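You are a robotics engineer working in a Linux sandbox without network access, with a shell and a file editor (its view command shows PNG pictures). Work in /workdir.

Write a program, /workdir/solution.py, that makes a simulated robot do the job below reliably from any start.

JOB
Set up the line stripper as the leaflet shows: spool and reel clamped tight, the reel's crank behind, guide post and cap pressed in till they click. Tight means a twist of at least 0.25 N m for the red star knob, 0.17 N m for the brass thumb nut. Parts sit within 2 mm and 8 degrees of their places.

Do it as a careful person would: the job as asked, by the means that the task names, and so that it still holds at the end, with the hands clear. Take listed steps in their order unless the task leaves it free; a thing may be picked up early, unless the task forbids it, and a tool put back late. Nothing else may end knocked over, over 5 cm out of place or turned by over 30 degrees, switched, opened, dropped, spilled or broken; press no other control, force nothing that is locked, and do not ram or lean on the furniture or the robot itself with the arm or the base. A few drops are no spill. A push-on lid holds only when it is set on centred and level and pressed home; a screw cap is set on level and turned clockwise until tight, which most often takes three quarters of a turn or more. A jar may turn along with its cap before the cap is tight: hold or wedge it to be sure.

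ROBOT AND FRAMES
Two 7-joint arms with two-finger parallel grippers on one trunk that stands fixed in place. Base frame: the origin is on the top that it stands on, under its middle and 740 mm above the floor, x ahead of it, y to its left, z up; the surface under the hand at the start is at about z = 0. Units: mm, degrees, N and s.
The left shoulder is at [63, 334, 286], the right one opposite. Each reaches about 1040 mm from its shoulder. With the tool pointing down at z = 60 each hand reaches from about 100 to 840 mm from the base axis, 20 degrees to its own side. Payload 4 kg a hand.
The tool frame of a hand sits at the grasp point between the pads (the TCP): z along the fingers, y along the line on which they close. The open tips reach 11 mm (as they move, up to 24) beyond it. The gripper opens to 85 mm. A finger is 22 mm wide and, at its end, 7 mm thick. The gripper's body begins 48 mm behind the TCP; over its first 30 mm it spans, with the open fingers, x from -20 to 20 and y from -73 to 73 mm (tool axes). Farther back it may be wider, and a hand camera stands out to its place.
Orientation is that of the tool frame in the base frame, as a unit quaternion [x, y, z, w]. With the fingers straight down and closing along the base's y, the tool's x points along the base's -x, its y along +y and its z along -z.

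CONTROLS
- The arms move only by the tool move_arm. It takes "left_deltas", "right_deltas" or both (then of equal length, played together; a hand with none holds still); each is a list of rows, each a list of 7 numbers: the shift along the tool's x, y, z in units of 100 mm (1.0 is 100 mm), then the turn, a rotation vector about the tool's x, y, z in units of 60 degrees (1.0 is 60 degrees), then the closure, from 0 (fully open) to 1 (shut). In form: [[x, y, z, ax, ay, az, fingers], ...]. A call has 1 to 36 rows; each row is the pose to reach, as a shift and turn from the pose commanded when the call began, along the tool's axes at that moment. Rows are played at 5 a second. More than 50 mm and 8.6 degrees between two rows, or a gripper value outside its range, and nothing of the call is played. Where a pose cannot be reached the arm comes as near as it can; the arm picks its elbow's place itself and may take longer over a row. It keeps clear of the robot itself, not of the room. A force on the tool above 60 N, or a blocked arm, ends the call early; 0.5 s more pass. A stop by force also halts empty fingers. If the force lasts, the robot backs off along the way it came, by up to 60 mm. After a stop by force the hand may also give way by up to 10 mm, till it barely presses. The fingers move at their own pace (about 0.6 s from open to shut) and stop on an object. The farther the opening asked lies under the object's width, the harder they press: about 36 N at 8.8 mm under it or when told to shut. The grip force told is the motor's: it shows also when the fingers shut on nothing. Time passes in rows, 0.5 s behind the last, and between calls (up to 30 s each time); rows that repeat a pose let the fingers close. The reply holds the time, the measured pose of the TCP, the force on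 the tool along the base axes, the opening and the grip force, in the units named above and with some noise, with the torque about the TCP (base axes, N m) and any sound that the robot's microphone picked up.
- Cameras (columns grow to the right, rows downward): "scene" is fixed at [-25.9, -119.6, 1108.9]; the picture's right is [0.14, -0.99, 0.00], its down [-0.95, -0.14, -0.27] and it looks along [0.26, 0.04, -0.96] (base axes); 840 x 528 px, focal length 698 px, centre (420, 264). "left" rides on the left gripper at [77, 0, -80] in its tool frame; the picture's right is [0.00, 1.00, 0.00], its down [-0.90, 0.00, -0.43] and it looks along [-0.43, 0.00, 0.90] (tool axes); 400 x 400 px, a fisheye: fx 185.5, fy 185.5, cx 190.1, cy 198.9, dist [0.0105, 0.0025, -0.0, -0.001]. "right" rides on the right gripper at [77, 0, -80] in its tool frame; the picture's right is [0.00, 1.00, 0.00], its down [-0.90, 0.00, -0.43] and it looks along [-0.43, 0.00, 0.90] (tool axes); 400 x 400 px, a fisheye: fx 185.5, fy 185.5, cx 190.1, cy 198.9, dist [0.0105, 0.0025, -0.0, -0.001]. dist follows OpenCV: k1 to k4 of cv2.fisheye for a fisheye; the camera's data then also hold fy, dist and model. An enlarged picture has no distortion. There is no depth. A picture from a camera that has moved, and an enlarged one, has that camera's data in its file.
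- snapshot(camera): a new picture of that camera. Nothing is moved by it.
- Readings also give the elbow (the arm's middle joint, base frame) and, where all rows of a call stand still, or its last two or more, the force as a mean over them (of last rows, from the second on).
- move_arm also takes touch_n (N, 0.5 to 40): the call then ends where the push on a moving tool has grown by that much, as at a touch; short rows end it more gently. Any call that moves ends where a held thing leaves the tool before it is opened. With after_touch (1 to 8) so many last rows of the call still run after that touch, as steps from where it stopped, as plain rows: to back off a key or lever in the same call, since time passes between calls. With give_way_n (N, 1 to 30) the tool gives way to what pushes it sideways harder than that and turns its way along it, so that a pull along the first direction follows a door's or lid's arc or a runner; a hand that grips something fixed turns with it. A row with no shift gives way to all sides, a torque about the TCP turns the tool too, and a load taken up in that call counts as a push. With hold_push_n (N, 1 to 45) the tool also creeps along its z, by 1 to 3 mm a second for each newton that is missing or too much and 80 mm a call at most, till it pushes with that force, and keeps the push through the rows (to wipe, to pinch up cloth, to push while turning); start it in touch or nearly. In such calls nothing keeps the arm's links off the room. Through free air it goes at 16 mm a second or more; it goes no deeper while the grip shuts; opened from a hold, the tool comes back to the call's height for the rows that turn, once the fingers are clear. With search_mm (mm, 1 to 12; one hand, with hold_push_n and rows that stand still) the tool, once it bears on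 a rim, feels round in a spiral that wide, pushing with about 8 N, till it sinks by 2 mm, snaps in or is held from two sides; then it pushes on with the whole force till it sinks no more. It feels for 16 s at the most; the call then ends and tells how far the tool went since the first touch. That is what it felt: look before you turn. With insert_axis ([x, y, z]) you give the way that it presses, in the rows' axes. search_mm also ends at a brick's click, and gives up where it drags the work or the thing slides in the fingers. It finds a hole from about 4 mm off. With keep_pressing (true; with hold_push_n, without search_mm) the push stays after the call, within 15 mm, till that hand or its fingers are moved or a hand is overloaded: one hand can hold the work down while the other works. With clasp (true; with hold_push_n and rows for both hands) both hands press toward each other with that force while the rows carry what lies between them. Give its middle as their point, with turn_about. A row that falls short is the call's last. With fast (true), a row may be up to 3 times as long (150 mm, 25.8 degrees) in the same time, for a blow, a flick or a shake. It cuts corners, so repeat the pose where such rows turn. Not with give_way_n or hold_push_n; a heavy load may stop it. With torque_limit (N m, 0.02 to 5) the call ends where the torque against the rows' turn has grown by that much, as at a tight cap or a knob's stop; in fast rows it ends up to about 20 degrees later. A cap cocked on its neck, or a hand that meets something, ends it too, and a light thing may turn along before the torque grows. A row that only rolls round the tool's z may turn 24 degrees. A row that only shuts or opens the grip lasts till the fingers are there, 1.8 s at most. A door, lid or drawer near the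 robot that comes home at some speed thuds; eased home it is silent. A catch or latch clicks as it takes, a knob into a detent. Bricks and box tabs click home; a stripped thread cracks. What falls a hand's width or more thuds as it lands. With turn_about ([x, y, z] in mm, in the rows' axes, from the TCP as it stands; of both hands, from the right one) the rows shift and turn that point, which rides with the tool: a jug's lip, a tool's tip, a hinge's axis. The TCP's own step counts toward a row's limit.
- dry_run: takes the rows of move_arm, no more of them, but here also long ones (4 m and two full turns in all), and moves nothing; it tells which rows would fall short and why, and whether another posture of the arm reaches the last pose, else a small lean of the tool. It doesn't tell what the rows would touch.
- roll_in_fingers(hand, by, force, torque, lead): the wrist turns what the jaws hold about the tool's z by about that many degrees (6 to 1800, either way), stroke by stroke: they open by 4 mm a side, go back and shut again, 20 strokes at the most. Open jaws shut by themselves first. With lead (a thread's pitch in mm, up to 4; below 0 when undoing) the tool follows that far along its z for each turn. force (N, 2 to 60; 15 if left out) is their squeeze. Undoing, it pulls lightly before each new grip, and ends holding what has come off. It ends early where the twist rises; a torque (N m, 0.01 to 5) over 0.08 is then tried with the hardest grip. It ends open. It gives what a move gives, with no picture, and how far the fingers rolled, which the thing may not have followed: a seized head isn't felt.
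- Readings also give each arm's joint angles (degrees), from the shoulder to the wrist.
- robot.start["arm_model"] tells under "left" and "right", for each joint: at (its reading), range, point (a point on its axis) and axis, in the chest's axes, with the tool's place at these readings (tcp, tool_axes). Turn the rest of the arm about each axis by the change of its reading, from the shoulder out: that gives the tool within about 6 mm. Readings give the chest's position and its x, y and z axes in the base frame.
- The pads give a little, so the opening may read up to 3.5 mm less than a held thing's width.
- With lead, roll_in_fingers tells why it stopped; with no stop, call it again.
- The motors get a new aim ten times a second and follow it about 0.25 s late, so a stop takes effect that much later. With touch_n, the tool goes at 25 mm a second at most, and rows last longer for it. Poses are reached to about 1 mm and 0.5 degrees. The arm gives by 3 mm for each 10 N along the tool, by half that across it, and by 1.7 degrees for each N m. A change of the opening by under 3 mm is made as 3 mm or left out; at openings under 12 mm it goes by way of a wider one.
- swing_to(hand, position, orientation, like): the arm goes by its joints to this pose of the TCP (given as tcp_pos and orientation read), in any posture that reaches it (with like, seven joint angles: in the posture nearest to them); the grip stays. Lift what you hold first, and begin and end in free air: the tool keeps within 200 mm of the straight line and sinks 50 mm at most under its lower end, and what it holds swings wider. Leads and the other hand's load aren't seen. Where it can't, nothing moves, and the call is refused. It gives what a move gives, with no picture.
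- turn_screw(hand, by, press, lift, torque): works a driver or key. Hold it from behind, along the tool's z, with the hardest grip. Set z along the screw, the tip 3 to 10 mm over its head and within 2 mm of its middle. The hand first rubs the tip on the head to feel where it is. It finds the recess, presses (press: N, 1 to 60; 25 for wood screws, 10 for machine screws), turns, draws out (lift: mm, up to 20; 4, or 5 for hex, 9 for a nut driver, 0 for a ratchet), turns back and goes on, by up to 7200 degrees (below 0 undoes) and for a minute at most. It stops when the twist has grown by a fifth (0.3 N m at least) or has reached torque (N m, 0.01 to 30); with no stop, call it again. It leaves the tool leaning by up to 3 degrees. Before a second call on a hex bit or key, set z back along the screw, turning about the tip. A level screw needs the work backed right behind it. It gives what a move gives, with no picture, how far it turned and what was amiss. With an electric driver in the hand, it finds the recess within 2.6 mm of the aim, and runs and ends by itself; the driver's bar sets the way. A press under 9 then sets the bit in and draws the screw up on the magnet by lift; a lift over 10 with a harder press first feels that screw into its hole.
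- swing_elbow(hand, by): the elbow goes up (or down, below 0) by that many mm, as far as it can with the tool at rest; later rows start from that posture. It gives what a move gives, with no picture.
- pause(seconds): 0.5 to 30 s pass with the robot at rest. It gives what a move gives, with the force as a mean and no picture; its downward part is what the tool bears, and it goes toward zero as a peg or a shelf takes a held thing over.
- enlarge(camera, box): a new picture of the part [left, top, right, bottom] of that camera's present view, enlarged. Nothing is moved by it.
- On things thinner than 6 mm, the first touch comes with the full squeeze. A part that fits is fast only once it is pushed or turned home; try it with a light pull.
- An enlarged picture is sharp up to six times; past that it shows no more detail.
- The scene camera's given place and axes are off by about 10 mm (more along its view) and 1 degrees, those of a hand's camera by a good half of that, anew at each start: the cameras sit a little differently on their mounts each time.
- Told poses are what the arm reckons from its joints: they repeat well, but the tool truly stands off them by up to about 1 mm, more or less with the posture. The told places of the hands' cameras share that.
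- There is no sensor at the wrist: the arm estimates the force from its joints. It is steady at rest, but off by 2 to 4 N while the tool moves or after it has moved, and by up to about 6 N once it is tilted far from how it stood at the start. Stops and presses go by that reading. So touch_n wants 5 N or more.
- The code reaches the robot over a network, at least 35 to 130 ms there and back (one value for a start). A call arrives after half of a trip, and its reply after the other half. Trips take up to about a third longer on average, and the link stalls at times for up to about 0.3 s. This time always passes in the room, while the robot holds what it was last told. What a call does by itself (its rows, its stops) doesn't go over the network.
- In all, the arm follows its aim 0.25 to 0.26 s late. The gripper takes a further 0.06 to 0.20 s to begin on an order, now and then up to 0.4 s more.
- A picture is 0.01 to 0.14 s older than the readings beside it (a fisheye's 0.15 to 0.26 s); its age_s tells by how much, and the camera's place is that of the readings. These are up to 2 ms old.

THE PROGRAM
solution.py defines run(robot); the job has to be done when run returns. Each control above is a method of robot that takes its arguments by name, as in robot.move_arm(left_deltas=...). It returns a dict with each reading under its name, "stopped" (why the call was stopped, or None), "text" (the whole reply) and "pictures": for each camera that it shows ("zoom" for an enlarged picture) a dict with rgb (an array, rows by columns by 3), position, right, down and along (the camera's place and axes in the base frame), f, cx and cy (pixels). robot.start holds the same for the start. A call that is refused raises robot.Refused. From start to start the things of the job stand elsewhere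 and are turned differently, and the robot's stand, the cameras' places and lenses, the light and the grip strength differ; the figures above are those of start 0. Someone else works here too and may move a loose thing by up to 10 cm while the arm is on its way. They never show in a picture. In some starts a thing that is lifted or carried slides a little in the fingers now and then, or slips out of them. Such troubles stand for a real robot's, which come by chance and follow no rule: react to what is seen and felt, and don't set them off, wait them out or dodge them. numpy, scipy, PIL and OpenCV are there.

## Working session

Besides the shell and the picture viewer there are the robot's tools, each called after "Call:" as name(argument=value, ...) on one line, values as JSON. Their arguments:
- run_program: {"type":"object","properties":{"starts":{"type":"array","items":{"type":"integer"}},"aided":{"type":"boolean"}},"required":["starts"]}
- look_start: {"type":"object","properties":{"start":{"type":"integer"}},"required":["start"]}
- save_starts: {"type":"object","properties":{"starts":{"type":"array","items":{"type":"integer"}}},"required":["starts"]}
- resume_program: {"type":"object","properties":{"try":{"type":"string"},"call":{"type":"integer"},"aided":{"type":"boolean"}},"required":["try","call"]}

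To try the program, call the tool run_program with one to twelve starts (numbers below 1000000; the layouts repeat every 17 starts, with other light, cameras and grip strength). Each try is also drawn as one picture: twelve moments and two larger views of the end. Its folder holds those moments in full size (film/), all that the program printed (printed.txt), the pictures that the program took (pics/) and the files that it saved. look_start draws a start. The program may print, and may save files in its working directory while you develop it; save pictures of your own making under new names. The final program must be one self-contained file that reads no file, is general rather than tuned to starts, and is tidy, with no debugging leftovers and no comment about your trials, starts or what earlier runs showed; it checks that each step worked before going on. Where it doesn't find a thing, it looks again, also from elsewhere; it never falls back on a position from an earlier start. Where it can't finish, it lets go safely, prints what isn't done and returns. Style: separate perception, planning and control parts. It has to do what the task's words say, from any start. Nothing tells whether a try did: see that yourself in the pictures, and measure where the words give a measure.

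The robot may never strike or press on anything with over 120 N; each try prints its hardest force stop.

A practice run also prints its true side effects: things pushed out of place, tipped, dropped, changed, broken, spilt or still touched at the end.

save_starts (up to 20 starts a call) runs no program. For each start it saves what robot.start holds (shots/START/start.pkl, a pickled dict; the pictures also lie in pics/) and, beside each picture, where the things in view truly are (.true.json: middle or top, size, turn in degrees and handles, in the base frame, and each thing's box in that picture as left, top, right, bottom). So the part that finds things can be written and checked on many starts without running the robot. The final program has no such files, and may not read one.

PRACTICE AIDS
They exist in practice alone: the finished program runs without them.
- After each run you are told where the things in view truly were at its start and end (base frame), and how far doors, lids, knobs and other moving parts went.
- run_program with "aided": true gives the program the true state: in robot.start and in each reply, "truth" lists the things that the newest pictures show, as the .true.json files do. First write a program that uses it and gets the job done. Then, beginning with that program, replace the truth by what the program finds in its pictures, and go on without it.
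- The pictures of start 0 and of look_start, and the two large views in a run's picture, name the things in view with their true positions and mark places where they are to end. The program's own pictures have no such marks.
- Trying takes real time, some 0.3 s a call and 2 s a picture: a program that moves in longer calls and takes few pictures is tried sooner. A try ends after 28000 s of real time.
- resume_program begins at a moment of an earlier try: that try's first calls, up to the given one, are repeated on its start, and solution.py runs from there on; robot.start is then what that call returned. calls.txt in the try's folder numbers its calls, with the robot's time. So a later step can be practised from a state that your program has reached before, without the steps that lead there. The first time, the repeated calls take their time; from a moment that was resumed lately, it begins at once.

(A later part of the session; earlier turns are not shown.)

```bash
cd /workdir && cat lg.sh dev/spy.py dev/rr.py; sh lg.sh 026 64 300 340 | cut -c1-260 | head -50
```

```text
# usage: sh lg.sh RUN START T0 T1 [pattern]
awk -v a=$3 -v b=$4 '$1+0>=a && $1+0<=b' runs/$1_start$2/log.txt | grep -v "go.swing\|go.follow" | grep -E "${5:-.}" | sed -E 's/stopped( in row [0-9]+)? \((left|right) hand\): (the )?//; s/force on the tool changed.*/touch/; s/; the comm.*//; s/(silver drive|cream take-up|black clamp|red star|steel guide|brass guide|blue roller|small braid|black foot|brass thumb) //g; s/\. /  /g; s/\.\]/]/g; s/ +/ /g; s/ \]/]/g' | cut -c1-190
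import pickle,time,traceback,sys
_LOG=open('log.txt','w');_R=[None]
np.set_printoptions(precision=1,suppress=True,linewidth=250)
def log(*a):
    t=_R[0].last['clock'] if _R[0] else 0
    _LOG.write(' '.join(('%.0f '%t+' '.join('%.2f'%x if isinstance(x,float) else str(x) for x in a)).split(' ')).replace('[ ','[').replace('  ',' ').replace('  ',' ').replace('[ ','[')+'\n');_LOG.flush()
def print(*a): log('P',*a)
def fs(F,s=None): return f"{(apply(F,s.middle) if s else F[:3,3])} y{yaw_of(F):.1f} t{tilt_of(F):.1f}"
class Spy:
    def __init__(s,robot): s.r=robot;s.pics=[];s.start=robot.start;s.Refused=robot.Refused;s.last=robot.start;s.n=0;s.truth=[];s.arms={};s.events=[];s.known={};s.held=None
    def __getattr__(s,n):
        def f(**k):
            s.n+=1
            if s.last['clock']>4300: raise SystemError('too long')
            try: r=getattr(s.r,n)(**k)
            except s.Refused as e: log('!REFUSED',s.n,n,e,k if n!='move_arm' else '');raise
            if 'clock' in r and 'left_tcp_pos' in r: s.last=r
            if n=='enlarge':
                z=r['pictures']['zoom'];s.truth=r.get('truth') or []
                for t in s.truth:
                    c=np.array(t['centre']);old=s.known.setdefault(t['name'],[]);many={'parts board':3,'black foot clamp':2,'brass thumb nut':2}.get(t['name'],1)
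                    d=[length(c-o) for o in old]
                    if not d or min(d)>4 and len(old)<many: old.append(c)
                    elif min(d)>4:
                        same=[np.array(u['centre']) for u in s.truth if u['name']==t['name']]
                        i=min(range(len(old)),key=lambda i:d[i]+1e4*any(length(u-old[i])<4 for u in same))
                        if t['name']!=s.held: log('M',t['name'],old[i],c)
                        old[i]=c
                s.pics.append(dict(z,rgb=None,call=s.n,hand=k['camera'],truth=r.get('truth'),state={h:(a.tool.copy(),a.width) for h,a in s.arms.items()}));z['call']=s.n
            elif n!='snapshot' and n!='dry_run':
                h=k.get('hand') or ('left' if 'left_deltas' in k else 'right');g=lambda x:np.array(r[h+'_'+x])
                T=pose(g('tcp_pos'));T[:3,:3]=Rotation.from_quat(g('orientation')).as_matrix()
                who=[x.name for x in traceback.extract_stack()[:-1] if x.name not in('play','rest')][-2:]
                log('c%d'%s.n,h[0],'.'.join(who),len(k.get(h+'_deltas',[])),fs(T@FINGERS_DOWN),'f',g('contact_force').round(),'tq %.2f'%g('torque')[2],'w%.1f g%.0f'%(g('width'),g('gripper_force')),'e %.0f'%length(g('elbow')-elbow_at(h,joints_of(h,T))[:3,3]),'HEARD '+str(r['heard']) if r.get('heard') else '','STOP '+r['stopped'][:100].replace('; the commanded pose is now the measured one','') if r.get('stopped') else '')
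            return r
        return f
def _wrap(owner,name,after):
    d=owner is None;f=globals()[name] if d else getattr(owner,name)
    def g(*a,**k):
        t=time.process_time();r=f(*a,**k)
        try: after(r,time.process_time()-t,*a)
        except Exception: log(traceback.format_exc())
        return r
    globals().__setitem__(name,g) if d else setattr(owner,name,g)
def _truth(name,p):
    c=[t for t in _R[0].truth if t['name']==name]
    if not c: return ''
    t=min(c,key=lambda t:length(t['centre']-p));return f"truth {np.array(t['centre'])} y{t['yaw']} t{t['tilt']}"
_NAMES={id(v):k for k,v in list(globals().items()) if isinstance(v,(Shape,Kind))}
def _w(world): return [(_NAMES[id(t.kind or t.shape)],t.frame,t.fitted) for t in world.things]
def _refit(r,t,part,views,world):
    kind=part.kind
    log('F',kind.name,fs(r.frame,r.shape),'s',r.score,_truth(kind.name,r.middle),[v.call for v in views]);_R[0].events.append(('refit',kind.name,part.frame,[v.call for v in views],_w(world.without(part)),r.frame,r.score,part.handled))
def _hand(r,t,shape,in_tool,tool,view,screens):
    k=[k for k,_ in STEPS if k.shape is shape][0]
    log('H',k.name,'d',r.middle-apply(in_tool,shape.middle),turn_of(r.frame@inverse(in_tool)),'s',r.score,'at',apply(tool,r.middle),_truth(k.name,apply(tool,r.middle)),view.call);_R[0].events.append(('hand',k.name,tool@in_tool,[view.call],tool,tool@r.frame,r.score))
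_wrap(None,'refit',_refit);_wrap(None,'fit_in_hand',_hand)
_wrap(None,'find_parts',lambda r,t,k,*a:log('S',k.name,'%.0fs'%t,*[f'{f.middle.round()} {f.score:.2f}' for f in r[:4]]))
_wrap(None,'find_stripper',lambda r,t,*a:log('S stripper',fs(r.frame),r.score))
_wrap(None,'find_leaflet',lambda r,t,*a:log('S leaflet',fs(r.frame),r.score))
_wrap(None,'find_boards',lambda r,t,*a:log('S boards',*[f'{f.middle.round()} {f.score:.2f}' for f in r]))
_wrap(None,'plan_strokes',lambda r,t,*a:log('T strokes',r and (r.hand,fs(r.start@FINGERS_DOWN),r.sweep)))
_wrap(TransferPlanner,'to',lambda r,t,s,g:log('T',s.part.kind.name,'%.0fs'%t,r and f"{r.hand} {r.cost:.0f} o{r.opening} {fs(s.frame@r.grasp@FINGERS_DOWN)} -> {fs(r.goal@r.grasp@FINGERS_DOWN)}"))
_wrap(Arm,'__init__',lambda r,t,s,robot,h:robot.arms.__setitem__(h,s))
_wrap(View,'__init__',lambda r,t,s,p,*a:setattr(s,'call',p['call']))
_wrap(Lookout,'confirm',lambda r,t,s,p,v:log('C',r,fs(p.frame,p.shape)))
_wrap(None,'grip',lambda r,t,a,tr:setattr(_R[0],'held',tr.part.kind.name))
def _cp(r,t,world,hand,load,goal,entry):
    space, tool = Space(hand, world.without(load.part), BARE), goal @ inverse(load.in_tool)
    way = [backed(tool, back) for back in PLACE_BACKS] + [shifted(tool, UP * (entry + 10))]
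    log('R' if r else 'P noroom',load.part.kind.name,entry,max(strain(hand,s) for s in way),float(min(space.hand_room(s,load.width) for s in way)))
_wrap(None,'can_place',_cp)
_wrap(Router,'_detour',lambda r,t,s:log('P detour','%.0fs'%t,r and len(r.across)))
_wrap(Lookout,'recheck',lambda r,t,s,p:log('K',fs(p.frame,p.shape),_truth(p.kind.name,p.middle)))
_wrap(None,'loosen',lambda *a:log('P loosened'))
def _dump(*a):
    R=_R[0];pickle.dump(dict(pics=R.pics,events=R.events,cams={h:(a.camera.correction,a.camera.balance) for h,a in R.arms.items()}),open('run.pkl','wb'))
def _state(r,t,s,*a):
    _R[0].events.append(('state',_R[0].n,_w(s.world),s.rig.arm.hand));log('STATE',_R[0].n);_dump()
_ds=Fitter._do_step
def _ds2(s,*a):
    try: _ds(s,*a)
    except Exception:
        log('!FAILED',traceback.format_exc()[-600:]);s._free_hand()
    if _R[0].last['clock']>4000: raise SystemError('too long')
Fitter._do_step=_ds2
_wrap(Fitter,'_do_step',_state);_wrap(Lookout,'survey',_state)
_run=run
def run(robot):
    _R[0]=Spy(robot);t0=time.time();log('wall',time.strftime('%X'))
    try: _run(_R[0])
    except Exception: log('!EXC',traceback.format_exc())
    _dump();log('P wall',time.strftime('%X'),time.time()-t0)
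# replay helpers for spy runs
from dev.data import *
import core
class Run:
    def __init__(s,run,start):
        s.dir=f'runs/{run:03d}_start{start}';D=pickle.load(open(s.dir+'/run.pkl','rb'));s.events=D['events'];s.cams={}
        for h,(c,b) in D['cams'].items():
            k=s.cams[h]=Camera.__new__(Camera);k.hand=h;k.correction=c;k.balance=b
        files=sorted(glob.glob(s.dir+'/pics/*_zoom.png'),key=lambda f:int(f.split('/')[-1].split('_')[0]))
        s.pics={p['call']:(p,f) for p,f in zip(D['pics'],files)}
    def view(s,call):
        p,f=s.pics[call];v=View(dict(p,rgb=cv2.imread(f)[:,:,::-1]),s.cams[p['hand']],joined(arm_solids(h,*x) for h,x in p['state'].items()));v.pic=p;v.call=call;return v
    def ev(s,what,name=''): return [e for e in s.events if e[0]==what and name in str(e[1])]
def world_from(w):
    W=World()
    for n,f,fitted in w:
        o=getattr(core,n);W.things.append(Thing(o.shape,f,o,fitted) if isinstance(o,Kind) else Thing(o,f))
    return W
307 c156 r go.come_to_rest 0 [349.9 -610.1 420.3] y0.0 t0.1 f [-2 -1 1] tq -0.05 w85.3 g0 e 5 
308 c157 r _take.set_opening 1 [349.9 -610.1 420.2] y0.0 t0.1 f [-2 -1 1] tq -0.04 w70.4 g0 e 5 
317 c161 r go.come_to_rest 0 [286 125.7 81.9] y90.0 t30.2 f [-1 -0 1] tq 0.02 w70.4 g0 e 64 
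317 C True [285.9 157.8 15] y-30.1 t0.0
322 c163 r reach_down.feel 21 [285.8 153.4 34.9] y90.0 t30.2 f [0 -3 2] tq 0.05 w70.4 g0 e 159 
324 c164 r grip.set_opening 2 [285.8 153.3 34.9] y89.9 t30.2 f [0 -3 2] tq 0.05 w56.1 g30 e 159 
324 H plate d [1.2 -0.2 -1.2] [-0 -0.1 -0] s 0.77 at [285.6 158.3 16.6] truth [286 158 15] y-120.0 t0 165
327 c166 r lift.feel 10 [286.1 153.4 59.3] y89.7 t30.3 f [0 -3 -1] tq -0.13 w56.1 g30 e 122 
329 !REFUSED 168 swing_to it found no way there; nothing moved {'hand': 'right', 'position': [237.23647033454606, 0.5965792207625498, 219.45416806210517], 'like': [37.67628837380141, 12.0872
329 !REFUSED 169 swing_to it found no way there; nothing moved {'hand': 'right', 'position': [271.1657388292153, 69.2119405230593, 213.60801498451423], 'like': [46.525378207670855, 16.483197
329 !REFUSED 170 swing_to it found no way there; nothing moved {'hand': 'right', 'position': [281.3710324281946, 109.77080828338501, 215.15576355473297], 'like': [50.949923124605576, 18.6811
329 P Trying again: the right arm cannot get there: it found no way there; nothing moved.
330 c171 r _do_step._free_hand 2 [285.8 153.4 219.6] y90.0 t30.2 f [-1 -3 -3] tq -0.26 w56.1 g30 e 234 
330 !REFUSED 172 swing_to it found no way there; nothing moved {'hand': 'right', 'position': [382.27884133436277, 25.38639440050511, 164.86257661886623], 'like': [28.982145434335035, 32.0456
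330 !REFUSED 173 swing_to it found no way there; nothing moved {'hand': 'right', 'position': [341.71929772149514, 91.62481373199569, 184.89011230701493], 'like': [42.1760503915692, 26.454306
330 !REFUSED 174 swing_to it found no way there; nothing moved {'hand': 'right', 'position': [315.885188607177, 123.39463571892139, 200.42317964208536], 'like': [48.77300287018627, 23.658611
330 P Trying again: the right arm cannot get there: it found no way there; nothing moved.
332 c175 r _do_step._free_hand 2 [285.8 153.4 219.6] y90.0 t30.2 f [-1 -3 -3] tq -0.26 w56.1 g30 e 234 
332 !REFUSED 176 swing_to it found no way there; nothing moved {'hand': 'right', 'position': [382.27884133436277, 25.38639440050511, 164.86257661886623], 'like': [28.982145434335035, 32.0456
332 !REFUSED 177 swing_to it found no way there; nothing moved {'hand': 'right', 'position': [341.71929772149514, 91.62481373199569, 184.89011230701493], 'like': [42.1760503915692, 26.454306
332 !REFUSED 178 swing_to it found no way there; nothing moved {'hand': 'right', 'position': [315.885188607177, 123.39463571892139, 200.42317964208536], 'like': [48.77300287018627, 23.658611
332 P Trying again: the right arm cannot get there: it found no way there; nothing moved.
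334 c179 r _do_step._free_hand 2 [285.8 153.4 219.6] y90.0 t30.2 f [-1 -3 -3] tq -0.26 w56.1 g30 e 234 
334 !REFUSED 180 swing_to it found no way there; nothing moved {'hand': 'right', 'position': [382.27884133436277, 25.38639440050511, 164.86257661886623], 'like': [28.982145434335035, 32.0456
334 !REFUSED 181 swing_to it found no way there; nothing moved {'hand': 'right', 'position': [341.71929772149514, 91.62481373199569, 184.89011230701493], 'like': [42.1760503915692, 26.454306
334 !REFUSED 182 swing_to it found no way there; nothing moved {'hand': 'right', 'position': [315.885188607177, 123.39463571892139, 200.42317964208536], 'like': [48.77300287018627, 23.658611
334 P Trying again: the right arm cannot get there: it found no way there; nothing moved.
335 c183 r _do_step._free_hand 2 [285.8 153.4 219.6] y90.0 t30.2 f [-1 -3 -3] tq -0.26 w56.1 g30 e 234 
335 !REFUSED 184 swing_to it found no way there; nothing moved {'hand': 'right', 'position': [382.27884133436277, 25.38639440050511, 164.86257661886623], 'like': [28.982145434335035, 32.0456
335 !REFUSED 185 swing_to it found no way there; nothing moved {'hand': 'right', 'position': [341.71929772149514, 91.62481373199569, 184.89011230701493], 'like': [42.1760503915692, 26.454306
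335 !REFUSED 186 swing_to it found no way there; nothing moved {'hand': 'right', 'position': [315.885188607177, 123.39463571892139, 200.42317964208536], 'like': [48.77300287018627, 23.658611
335 P Trying again: the right arm cannot get there: it found no way there; nothing moved.
337 c187 r _do_step._free_hand 2 [285.8 153.4 219.6] y90.0 t30.2 f [-1 -3 -3] tq -0.25 w56.1 g29 e 234 
337 !REFUSED 188 swing_to it found no way there; nothing moved {'hand': 'right', 'position': [382.27884133436277, 25.38639440050511, 164.86257661886623], 'like': [28.982145434335035, 32.0456
337 !REFUSED 189 swing_to it found no way there; nothing moved {'hand': 'right', 'position': [341.71929772149514, 91.62481373199569, 184.89011230701493], 'like': [42.1760503915692, 26.454306
337 !REFUSED 190 swing_to it found no way there; nothing moved {'hand': 'right', 'position': [315.885188607177, 123.39463571892139, 200.42317964208536], 'like': [48.77300287018627, 23.658611
337 P Trying again: the right arm cannot get there: it found no way there; nothing moved.
338 c191 r _do_step._free_hand 2 [285.8 153.4 219.6] y90.0 t30.2 f [-1 -3 -3] tq -0.25 w56.1 g30 e 234 
338 !REFUSED 192 swing_to it found no way there; nothing moved {'hand': 'right', 'position': [382.27884133436277, 25.38639440050511, 164.86257661886623], 'like': [28.982145434335035, 32.0456
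338 !REFUSED 193 swing_to it found no way there; nothing moved {'hand': 'right', 'position': [341.71929772149514, 91.62481373199569, 184.89011230701493], 'like': [42.1760503915692, 26.454306
338 !REFUSED 194 swing_to it found no way there; nothing moved {'hand': 'right', 'position': [315.885188607177, 123.39463571892139, 200.42317964208536], 'like': [48.77300287018627, 23.658611
338 P Trying again: the right arm cannot get there: it found no way there; nothing moved.
340 c195 r _do_step._free_hand 2 [285.8 153.4 219.6] y90.0 t30.2 f [-1 -3 -2] tq -0.26 w56.1 g30 e 234 
340 !REFUSED 196 swing_to it found no way there; nothing moved {'hand': 'right', 'position': [382.27884133436277, 25.38639440050511, 164.86257661886623], 'like': [28.982145434335035, 32.0456
340 !REFUSED 197 swing_to it found no way there; nothing moved {'hand': 'right', 'position': [341.71929772149514, 91.62481373199569, 184.89011230701493], 'like': [42.1760503915692, 26.454306
340 !REFUSED 198 swing_to it found no way there; nothing moved {'hand': 'right', 'position': [315.885188607177, 123.39463571892139, 200.42317964208536], 'like': [48.77300287018627, 23.658611
340 P Trying again: the right arm cannot get there: it found no way there; nothing moved.
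```

```bash
cd /workdir && awk '$1>=296 && $1<=330' runs/026_start64/log.txt | cut -c1-420; ls runs/026_start64; sed -n 160,172p runs/026_start64/calls.txt | cut -c1-300; for s in 56 57 59 61 64 66 67; do echo $s; grep -o " e [0-9]* " runs/026_start$s/log.txt | awk '{b=int($2/40)*40; h[b]++} END {for (k=0;k<400;k+=40) printf "%d:%d ", k, h[k]; print ""}'; done; grep -c REFUSED runs/02[1-6]_*/log.txt | grep -v ":0"
```

```text
304 c154 l go.swing 0 [415.3 277.9 271.7] y-38.2 t10.3 f [-0. -2. -2.] tq -0.14 w63.2 g0 e 6 
306 c155 l go.swing 0 [349.3 480.2 419.6] y0.0 t0.3 f [2. -1. 1.] tq -0.06 w62.9 g0 e 4 
307 c156 r go.come_to_rest 0 [349.9 -610.1 420.3] y0.0 t0.1 f [-2. -1. 1.] tq -0.05 w85.3 g0 e 5 
308 c157 r _take.set_opening 1 [349.9 -610.1 420.2] y0.0 t0.1 f [-2. -1. 1.] tq -0.04 w70.4 g0 e 5 
311 c158 r go.swing 0 [532.4 -165.9 278.9] y57.2 t26.4 f [-0. -4. 1.] tq -0.01 w70.4 g0 e 6 
314 c159 r go.swing 0 [285.4 126.2 141.8] y90.0 t30.1 f [0. -2. 1.] tq -0.14 w70.4 g0 e 3 
316 c160 r go.follow 6 [286.1 125.4 81.5] y89.9 t30.1 f [-1. -0. 1.] tq 0.02 w70.4 g0 e 63 
317 c161 r go.come_to_rest 0 [286. 125.7 81.9] y90.0 t30.2 f [-1. -0. 1.] tq 0.02 w70.4 g0 e 64 
317 C True [285.9 157.8 15. ] y-30.1 t0.0
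322 c163 r reach_down.feel 21 [285.8 153.4 34.9] y90.0 t30.2 f [0. -3. 2.] tq 0.05 w70.4 g0 e 159 
324 c164 r grip.set_opening 2 [285.8 153.3 34.9] y89.9 t30.2 f [0. -3. 2.] tq 0.05 w56.1 g30 e 159 
324 H silver drive plate d [1.2 -0.2 -1.2] [-0. -0.1 -0. ] s 0.77 at [285.6 158.3 16.6] truth [286. 158. 15.] y-120.0 t0 165
327 c166 r lift.feel 10 [286.1 153.4 59.3] y89.7 t30.3 f [0. -3. -1.] tq -0.13 w56.1 g30 e 122 
329 c167 r go.follow 7 [285.9 153.6 219.7] y90.0 t30.2 f [-1. -3. -3.] tq -0.32 w56.1 g30 e 234 
329 !REFUSED 168 swing_to it found no way there; nothing moved {'hand': 'right', 'position': [237.23647033454606, 0.5965792207625498, 219.45416806210517], 'like': [37.67628837380141, 12.0872974923547, 0.0, 119.9299504143682, -39.630348868623074, 50.961722911947014, 108.60395748599966], 'orientation': [0.4835784844745248, 0.8361606215002083, 0.12957442377510456, -0.22404850615225425]}
329 !REFUSED 169 swing_to it found no way there; nothing moved {'hand': 'right', 'position': [271.1657388292153, 69.2119405230593, 213.60801498451423], 'like': [46.525378207670855, 16.483197328215276, 0.0, 113.40229373567405, -36.68934158177517, 41.047160563693396, 84.59012695241711], 'orientation': [0.5920591139611463, 0.7702625502545628, 0.14423242170080694, -0.18803887305873757]}
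329 !REFUSED 170 swing_to it found no way there; nothing moved {'hand': 'right', 'position': [281.3710324281946, 109.77080828338501, 215.15576355473297], 'like': [50.949923124605576, 18.681147246145557, 0.0, 110.13846539632698, -35.218837938351214, 36.08987938956659, 72.58321168562583], 'orientation': [0.6398973081102348, 0.7288933809925219, 0.1621102903445658, -0.18156576765174157]}
329 P Trying again: the right arm cannot get there: it found no way there; nothing moved.
330 c171 r _do_step._free_hand 2 [285.8 153.4 219.6] y90.0 t30.2 f [-1. -3. -3.] tq -0.26 w56.1 g30 e 234 
330 !REFUSED 172 swing_to it found no way there; nothing moved {'hand': 'right', 'position': [382.27884133436277, 25.38639440050511, 164.86257661886623], 'like': [28.982145434335035, 32.04569605630575, 0.0, 99.91644236852147, -37.56831517083277, 55.078460179929834, 114.9413269571585], 'orientation': [0.4829629131445343, 0.8365163037378077, 0.1294095225512604, -0.2241438680420133]}
330 !REFUSED 173 swing_to it found no way there; nothing moved {'hand': 'right', 'position': [341.71929772149514, 91.62481373199569, 184.89011230701493], 'like': [42.1760503915692, 26.45430629307699, 0.0, 103.42006069570961, -35.674524921063146, 43.092861195625304, 87.7793495332203], 'orientation': [0.5925596102227119, 0.7719559575696918, 0.14008763049323297, -0.18257207806277326]}
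330 !REFUSED 174 swing_to it found no way there; nothing moved {'hand': 'right', 'position': [315.885188607177, 123.39463571892139, 200.42317964208536], 'like': [48.77300287018627, 23.658611411462616, 0.0, 105.17186985930365, -34.72762979617831, 37.10006170347306, 74.1983608212512], 'orientation': [0.6404022289904205, 0.7300916809151616, 0.15975698991642062, -0.17699951055135613]}
330 P Trying again: the right arm cannot get there: it found no way there; nothing moved.
calls.txt
film
film.png
log.txt
pics
printed.txt
run.pkl
solution.py
160 316.3 s move_arm
161 317.4 s pause
162 317.4 s enlarge
163 322.3 s move_arm
164 324.2 s move_arm
165 324.3 s enlarge
166 327.0 s move_arm
167 329.1 s move_arm
168 330.4 s move_arm
169 332.0 s move_arm
170 333.5 s move_arm
171 335.1 s move_arm
172 336.6 s move_arm
56
0:757 40:2 80:0 120:39 160:62 200:0 240:0 280:0 320:0 360:0 
57
0:771 40:5 80:9 120:24 160:30 200:0 240:0 280:0 320:0 360:0 
59
0:1527 40:9 80:0 120:0 160:0 200:0 240:0 280:0 320:0 360:0 
61
0:744 40:9 80:0 120:46 160:35 200:0 240:0 280:0 320:0 360:0 
64
0:98 40:2 80:0 120:3 160:0 200:15 240:0 280:0 320:0 360:0 
66
0:1175 40:35 80:39 120:9 160:26 200:0 240:0 280:0 320:0 360:0 
67
0:680 40:6 80:3 120:36 160:40 200:0 240:0 280:0 320:0 360:0 
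runs/021_start25/log.txt:2
runs/023_start53/log.txt:3
runs/023_start55/log.txt:1
runs/023_start60/log.txt:1
runs/023_start63/log.txt:2
runs/026_start64/log.txt:45
```

```bash
cd /workdir && cat src/f_grasping.py
```

```text
# ======================================================================================
# Planning: grasps, transfers and screwing strokes
# ======================================================================================

HOVER = 55.0            # how far back along the fingers a hand stops before it goes for a part
STEEP, STEEPEST = 56, 82    # how far from the vertical the fingers may point as a rule, and at need
PAD_HALF_WIDTH = 11.0
RELEASE_GAP = 7.0
PLACE_BACKS = (0, 12, 30, HOVER)
UPRIGHT, LYING, INVERTED = 0, 90, 180


@dataclass
class Grasps:
    """Ways to hold a kind of part: the tool's poses in the part's frame, the widths, how poor each hold is,
    and a number shared by the holds that differ only in where the pads touch."""
    tools: np.ndarray
    widths: np.ndarray
    costs: np.ndarray
    groups: np.ndarray


@lru_cache(maxsize=3)
def grasps_of(kind):
    tools, facts = [], []
    for group, (handle, slant) in enumerate(itertools.product(kind.handles, range(-180, 180, 5))):
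        low, high = handle.z
        reach = tip_reach(handle.width)
        lines = grid(handle.lines, [0], (low + high) / 2 + spread((high - low) / 2, 0.5))
        turns = np.array([pose(handle.at, roll=handle.roll) @ pose(yaw=yaw) for yaw in handle.yaws])
        for aside, depth in itertools.product((0, -3, 3, -6, 6), (-1, 0, 1, 2, 3, 4, 6, 8, 11)):
            tool = tool_down(UP * (low + high) / 2, 0, slant) @ pose((aside, 0, depth - reach))
            x, _, z = apply(inverse(tool), lines).T
            on_pad = np.clip(np.minimum(PAD_HALF_WIDTH - np.abs(x), reach - z) / 3, 0, 1)
            held = 0.5 * on_pad.reshape(len(handle.lines), -1).sum(axis=1).min()
            if held >= 2.5:
                room = kind.shape.solids.distance(fingertips(turns @ tool, handle.width))
                clear = room.reshape(len(turns), -1).min(axis=1) > 2
                cost = handle.cost + 40 / held + abs(aside) / 10
                tools.append(turns[clear] @ tool)
                facts.append(grid([handle.width], [cost], np.add(360 * group, handle.yaws))[clear])
    return Grasps(np.concatenate(tools), *np.concatenate(facts).T)


def fingertips(tools, widths):
    """Points along the ends of both fingers, for each of these poses and openings."""
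    x, side, outward = grid((-PAD_HALF_WIDTH, 0, PAD_HALF_WIDTH), (-1, 1), (3, 7)).T
    widths = np.reshape(widths, (-1, 1))
    spots = np.stack(np.broadcast_arrays(x, side * (widths / 2 + outward), tip_reach(widths)), axis=-1)
    return spots @ tools[:, :3, :3].transpose(0, 2, 1) + tools[:, None, :3, 3]


@dataclass
class Target:
    """Where a part is to go: any of these poses, reached straight down from the entry height."""
    frames: np.ndarray
    costs: np.ndarray
    floor: float
    steepest: float
    entry: float = 0.0


def seat_target(kind, seat):
    middle = kind.shape.middle
    flips = [pose()] + [pose(middle, roll=180) @ pose(-middle)] * kind.reversible
    frames = np.array([seat @ pose(UP * kind.stays_up, yaw) @ flip
                       for yaw in range(0, 360, kind.shape.period or 15) for flip in flips])
    return Target(frames, np.zeros(len(frames)), 0.0, kind.slant, kind.entry - kind.stays_up)


def spot_target(kind, spot, tilt):
    """A free spot as a target. Where the fingers would touch first, the part may fall the last bit."""
    shape = kind.shape
    postures = ([pose(pitch=tilt) @ pose(yaw=spin) for spin in range(0, 360, 15)] if tilt == LYING else
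                [pose(roll=tilt), pose(roll=INVERTED)][:1 + kind.reversible])
    attitudes = [pose(yaw=yaw) @ posture @ pose(-shape.heart) for yaw in range(0, 360, 30) for posture in postures]
    steadiest = max(map(shape.lowest, attitudes))
    frames, costs = zip(*((shifted(attitude, spot + UP * (fall - shape.lowest(attitude))), fall * (1 + (tilt == LYING)))
                          for attitude in attitudes if shape.lowest(attitude) > steadiest - 0.7
                          for fall in (0, 1.5, 3)))
    return Target(np.array(frames), np.array(costs), spot[2], STEEPEST)


@dataclass
class Transfer:
    """One hand takes a part, with the tool at this pose in the part's frame, and brings it to the goal."""
    part: Thing
    hand: str
    grasp: np.ndarray
    width: float
    opening: float
    goal: np.ndarray
    target: Target
    cost: float


class TransferPlanner:
    """Plans the moves of one part, from the pose given or else from where it is."""

    def __init__(self, world, part, frame=None):
        self.world, self.part = world.without(part), part
        self.frame = part.frame if frame is None else frame
        self.spaces = {hand: Space(hand, self.world) for hand in SIDES}
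        self.grasps = grasps_of(part.kind)
        self._picks, self._placings = {}, {}

    @cached_property
    def _candidates(self):
        """(cost, number) of the grasps that come from above and leave room for the fingertips, the best first."""
        tools = self.frame @ self.grasps.tools
        tilts = np.degrees(np.arccos(np.clip(-tools[:, 2, 2], -1, 1)))
        numbers = np.flatnonzero((tilts < STEEPEST) & (np.abs(tools[:, 2, 1]) < 0.6))
        tools = tools[numbers]
        near = self.world.obstacles.near(apply(self.frame, self.part.shape.middle), 100)
        tips = fingertips(tools, self.grasps.widths[numbers])
        room = near.distance(tips).reshape(tips.shape[:2]).min(axis=1)
        costs = (self.grasps.costs + tilts / 15 + np.maximum(tilts - STEEP, 0))[numbers]
        costs += 10 * np.abs(tools[:, 2, 1]) + 4 / np.clip(room, 1, 4)
        for failed in self.part.missed:
            costs += 15 * ((tools[:, :3, :3] * failed[:3, :3]).sum(axis=1) ** 2 > 0.9).all(axis=1)
        return sorted(zip(costs[room > 1.2], numbers[room > 1.2]))

    def _pick(self, hand, number):
        """The cost of taking the part with this grasp, and the opening to come with."""
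        if (hand, number) not in self._picks:
            space, width = self.spaces[hand], self.grasps.widths[number]
            tool = self.frame @ self.grasps.tools[number]
            lift = space.crowding([shifted(tool, UP * rise) for rise in (0.5, 20, 50)], width)
            options = [(np.inf, width)]
            if lift < np.inf and self._clears_part(number):
                lift += space.way_out(tool, width)
                way = [backed(tool, back) for back in (1, 5, 15, 30, HOVER)]
                options = [(lift + 40 / gap + space.crowding(way, width + gap), width + gap)
                           for gap in (min(14, FULL_OPENING - width), 6)]
            self._picks[hand, number] = min(options)
        return self._picks[hand, number]

    def _clears_part(self, number):
        tool, opening = self.grasps.tools[number], round(self.grasps.widths[number] + 6)
        return all(self.part.shape.solids.distance(apply(tool, points)).min() >= margin + 0.5
                   for points, _, _, margin in hand_points(opening))

    def placing(self, hand, tool, width, target):
        """The cost of lowering the part with the tool into this pose, letting go and drawing back."""
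        key = (hand, width, target.entry, np.rint(20 * tool + 0.123).astype(int).tobytes())
        if key not in self._placings:
            space = self.spaces[hand]
            lowered = [shifted(tool, UP * rise) for rise in np.linspace(target.entry + 20, 0, 4)]
            cost = space.crowding([backed(tool, back) for back in PLACE_BACKS], width + RELEASE_GAP)
            if cost < np.inf:
                cost += space.crowding(lowered, width) + space.way_out(backed(tool, HOVER), width) / 3
            self._placings[key] = cost
        return self._placings[key]

    def can_pick(self, dearest=np.inf):
        tried = Counter()
        for _, number in self._candidates:
            tried[self.grasps.groups[number]] += 1
            if tried[self.grasps.groups[number]] <= 2 and any(self._pick(hand, number)[0] < dearest for hand in SIDES):
                return True
        return False

    @staticmethod
    def goals(target, grasp, width):
        """The target's poses that this grasp can bring the part into, and their costs."""
        tools = target.frames @ grasp
        tilts = np.degrees(np.arccos(np.clip(-tools[:, 2, 2], -1, 1)))
        usable = np.flatnonzero((tilts < target.steepest + 1) & (np.abs(tools[:, 2, 1]) < 0.14))
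        usable = usable[fingertips(tools[usable], width)[..., 2].min(axis=1) > target.floor + 1.2]
        return target.frames[usable], (target.costs + tilts / 8 + np.maximum(tilts - STEEP, 0))[usable]

    def to(self, target):
        """The best transfer to the target, or None."""
        best, least, hopeless, tried = None, np.inf, np.inf, Counter()
        for grasp_cost, number in self._candidates:
            if grasp_cost > hopeless:
                break
            grasp, width, group = self.grasps.tools[number], self.grasps.widths[number], self.grasps.groups[number]
            goals, costs = self.goals(target, grasp, width) if tried[group] < 2 else ([], [])
            tried[group] += len(goals) > 0
            for hand, (goal, goal_cost) in itertools.product(SIDES, zip(goals, costs)):
                base, tool = grasp_cost + goal_cost, goal @ grasp
                pick_cost, opening = self._pick(hand, number) if base < hopeless else (np.inf, 0)
                if base + pick_cost < least and reaches(hand, tool):
                    cost = (base + pick_cost + self.placing(hand, tool, width, target)
                            + swing_time(hand, self.frame @ grasp, tool) / 5)
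                    if cost < least:
                        least, hopeless = cost, (cost + base) / 2 - 3
                        best = Transfer(self.part, hand, grasp, width, opening, goal, target, cost)
        return best

    def to_spot(self, onward, tilt):
        """A transfer that leaves the part on a free spot with this tilt, or None.
        From there it can go on to the onward target or, if it is not upright, be righted by a quarter turn."""
        kind, best, least = self.part.kind, None, np.inf
        later = self.world.when_due(kind)
        spots = free_spots(later, self.part, onward.frames[0, :3, 3]) if self.can_pick() else []
        for tried, spot in enumerate(spots):
            if least < 52 + 8 * tried:
                break
            first = self.to(spot_target(kind, spot, tilt))
            following = onward if tilt == UPRIGHT else spot_target(kind, spot, tilt - 90)
            second = first and TransferPlanner(later, self.part, first.goal).to(following)
            if second and first.cost + second.cost < least:
                best, least = first, first.cost + second.cost
        return best


def free_spots(world, part, destination, count=12):
    """Spots on the bench and on the stripper's base with room for the part and a hand, the handiest first."""
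    radius, obstacles = length(part.shape.edges.points[:, :2]).max(), world.obstacles
    spots = apply(world.stripper.frame, grid(np.arange(-200, 330, 15), np.arange(-480, 560, 15), [0]))
    spots[:, 2] = world.stripper.solids.heights(spots, [BASE_HEIGHT])
    rims = (spots[:, None] + (radius + 10) * heading(np.arange(0, 360, 90))).reshape(-1, 3)
    rims = world.stripper.solids.heights(rims, [BASE_HEIGHT]).reshape(len(spots), -1)
    spots = spots[(rims == spots[:, 2:]).all(axis=1)]
    standing = obstacles.tops[:, None] > spots[:, 2] + 1
    room = np.where(standing, obstacles.distances(spots + UP * 5), np.inf).min(axis=0) - radius
    awkward = sum(np.maximum(np.abs(length((spots - shoulder)[:, :2]) - 460) - 200, 0)
                  for shoulder in SHOULDERS.values())
    costs = (length(spots - part.middle) + 1.5 * length(spots - destination) + 3 * awkward
             + 4 * np.maximum(240 - length(spots), 0) - 12 * np.minimum(room, 50))
    chosen = []
    for index in np.argsort(costs):
        if room[index] > 15 and len(chosen) < count and all(length(spots[index] - spot) > 80 for spot in chosen):
            chosen.append(spots[index])
    return chosen


def set_aside(world, part, seat=None):
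    """A transfer that leaves the part on a free spot, as nearly upright as one grasp allows; or None."""
    planner = TransferPlanner(world, part)
    onward = seat_target(part.kind, world.seats(part.kind)[0] if seat is None else seat)
    tilt = abs(wrap(tilt_of(part.frame), 180 if part.kind.reversible else 360))
    transfers = (planner.to_spot(onward, goal) for goal in (UPRIGHT, LYING, INVERTED) if -110 < goal - tilt < 45)
    return next(filter(None, transfers), None)


def hindrances(world, part, seat):
    """The loose parts that lie where this part goes, or that could not be taken once it is there."""
    fitted = Thing(part.shape, seat)
    later = World([*world.without(part).things, fitted])
    for other in later.loose():
        gap = fitted.solids.distance(apply(other.frame, other.shape.edges.points)).min()
        if gap < 6 or gap < 100 and not TransferPlanner(later, other).can_pick(dearest=15):
            yield other


def crowders(world, part):
    """The loose parts round this one that leave no room to take it, the nearest first."""
    for other in sorted(world.without(part).loose(), key=lambda other: length(other.middle - part.middle)):
        if length(other.middle - part.middle) < 180 and TransferPlanner(world.without(other), part).can_pick():
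            yield other


def plan_set_down(world, hand, tool, load):
    """A pose on a free spot for a part that is in the hand; else the one that it was taken from."""
    planner, grasp, options = TransferPlanner(world, load.part), inverse(load.in_tool), []
    for tilt in (UPRIGHT, LYING):
        for spot in free_spots(planner.world, load.part, tool[:3, 3]):
            target = spot_target(load.part.kind, spot, tilt)
            for goal, cost in zip(*planner.goals(target, grasp, load.width)):
                cost += planner.placing(hand, goal @ grasp, load.width, target)
                if cost < np.inf:
                    options.append((cost + swing_time(hand, tool, goal @ grasp) / 5, goal))
            if options:
                return min(options, key=lambda option: option[0])[1]
    return load.origin


def can_place(world, hand, load, goal, entry):
    """Whether the hand still has room to bring the part to its goal, now that it may have moved in the fingers."""
    space, tool = Space(hand, world.without(load.part), BARE), goal @ inverse(load.in_tool)
    way = [backed(tool, back) for back in PLACE_BACKS] + [shifted(tool, UP * (entry + 10))]
    return all(strain(hand, stop) < 4 and space.hand_room(stop, load.width) > (-2.5 if entry else 0) for stop in way)


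def plan_press(world, part, seat, nearest_hand, start):
    """A hand, and its pose with the shut fingertips on top of the part."""
    top = seat[:3, 3] + UP * (part.shape.solids.tops.max() + part.kind.stays_up)
    spaces = {hand: Space(hand, world.without(part)) for hand in SIDES}
    options = []
    for hand, yaw, slant in itertools.product(SIDES, range(0, 360, 30), (0, 8, -8)):
        tool = backed(tool_down(top, yaw, slant), tip_reach(0))
        way = swing_time(hand, start, tool) if hand == nearest_hand else 15
        options.append((spaces[hand].crowding([tool, shifted(tool, UP * 45)], 0) + abs(slant) + way / 5, hand, tool))
    return min(options, key=lambda option: option[0])[1:]


@dataclass
class Strokes:
    """How a hand turns a part down its thread: from this pose, clockwise by the sweep, again and again."""
    hand: str
    start: np.ndarray
    sweep: float
    opening: float


def plan_strokes(world, part, seat, nearest_hand):
    """The longest and most upright strokes for which there is room, or None."""
    handle, shape = part.kind.handles[0], part.shape
    opening = 2 * length(shape.edges.points[:, :2]).max() + RELEASE_GAP
    yaws = yaw_of(part.frame) - np.arange(0, 360, 15)
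    stride = (shape.period or 15) // 15
    options = []
    for hand, slant, raised in itertools.product(SIDES, (0, 6, -6, 10, -10, 15, -15), (0, 2)):
        space = Space(hand, world.without(part))
        at = seat[:3, 3] + UP * (handle.z[0] + 2 + PAD_HALF_WIDTH * np.radians(abs(slant)) + raised)
        tools = [backed(tool_down(at, yaw, slant), tip_reach(handle.width)) for yaw in yaws]
        rolls = [abs(joints_of(hand, tool)[5]) for tool in tools]
        costs = [space.crowding([tool, backed(tool, HOVER)], opening) + max(roll - 95, 0) / 8
                 for tool, roll in zip(tools, rolls)] * 2
        for first, count in itertools.product(range(0, len(yaws), stride), range(4, 13, stride)):
            cost = max(costs[first:first + count + 1]) + 60 / count + abs(slant) / 3 + raised + (hand != nearest_hand)
            options.append((cost, Strokes(hand, tools[first], 15 * count, opening)))
    cost, strokes = min(options, key=lambda option: option[0])
    return strokes if cost < np.inf else None
```

```bash
cd /workdir && grep -n "raise_elbow" runs/026_start*/log.txt | cut -c1-200 | head -8; grep -c raise_elbow runs/026_start*/log.txt; grep -E " e 1[2-9][0-9] " runs/026_start56/log.txt | awk '{print $3,$4}' | sort | uniq -c;  grep -E " e 1[2-9][0-9] " runs/026_start66/log.txt | awk '{print $3,$4}' | sort | uniq -c; grep -E "T strokes|twist" runs/026_start56/log.txt | cut -c1-200; grep REFUSED runs/021_start25/log.txt runs/023_*/log.txt | cut -c1-220
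```

```text
runs/026_start56/log.txt:0
runs/026_start57/log.txt:0
runs/026_start59/log.txt:0
runs/026_start61/log.txt:0
runs/026_start64/log.txt:0
runs/026_start66/log.txt:0
runs/026_start67/log.txt:0
     35 l stroke.set_opening
     36 l tighten.stroke
      1 r g.loosen
      1 r loosen.set_opening
     14 r stroke.set_opening
     14 r tighten.stroke
     17 l stroke.set_opening
     18 l tighten.stroke
499 T strokes ('left', '[285.4 255.1 188.8] y60.4 t0.0', 180)
680 P The red star knob has taken a twist of 0.61 N m.
1649 T strokes ('right', '[260.4 77.1 68.1] y150.0 t0.0', 180)
1848 P The brass thumb nut has taken a twist of 0.22 N m.
1871 T strokes ('right', '[260.4 77.1 68.1] y150.2 t0.0', 180)
1944 T strokes ('left', '[260.4 77.1 68.1] y45.2 t0.0', 180)
2004 P The brass thumb nut has taken a twist of 0.24 N m.
2075 T strokes ('left', '[260.3 -86.9 68.1] y29.8 t0.0', 180)
2430 P The brass thumb nut has taken a twist of 0.09 N m.
2450 T strokes ('left', '[260.3 -86.9 68.1] y29.6 t0.0', 180)
2585 P The brass thumb nut has taken a twist of 0.20 N m.
runs/021_start25/log.txt:1064 !REFUSED 497 swing_to it found no way there; nothing moved {'hand': 'right', 'position': [340.0206302076535, -47.43679278324015, 139.74373871932573], 'like': [12.818391735607351, 27.65894514
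runs/021_start25/log.txt:1305 !REFUSED 602 swing_to it found no way there; nothing moved {'hand': 'right', 'position': [344.48181838758717, -61.42392878401236, 98.6746156211903], 'like': [9.516177416377115, 37.7468610011
runs/023_start53/log.txt:2799 !REFUSED 1363 swing_to it found no way there; nothing moved {'hand': 'right', 'position': [20.637705459656786, -435.51075228793445, 363.1349275222234], 'like': [-27.828629210629344, 3.182854
runs/023_start53/log.txt:2801 !REFUSED 1365 swing_to it found no way there; nothing moved {'hand': 'right', 'position': [20.637705459656786, -435.51075228793445, 363.1349275222234], 'like': [-27.828629210629344, 3.182854
runs/023_start53/log.txt:2802 !REFUSED 1367 swing_to it found no way there; nothing moved {'hand': 'right', 'position': [20.637705459656786, -435.51075228793445, 363.1349275222234], 'like': [-27.828629210629344, 3.182854
runs/023_start55/log.txt:1200 !REFUSED 559 swing_to it found no way there; nothing moved {'hand': 'right', 'position': [335.18822448865296, -246.34455063761257, 77.5835045400369], 'like': [-30.305692956383865, 39.6730254
runs/023_start60/log.txt:660 !REFUSED 311 swing_to it found no way there; nothing moved {'hand': 'left', 'position': [243.98368844339325, 306.326147566193, 88.90652728695446], 'like': [-30.982597736752204, 42.83982111135
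runs/023_start63/log.txt:572 !REFUSED 260 swing_to it found no way there; nothing moved {'hand': 'left', 'position': [454.23746306916223, -4.418334147783725, 168.26945483798625], 'like': [14.130430847944677, 45.360687113
runs/023_start63/log.txt:1706 !REFUSED 780 swing_to it found no way there; nothing moved {'hand': 'left', 'position': [133.74979645989868, -409.60093709900474, 126.078496828715], 'like': [71.46922877571373, 67.6846522572
```

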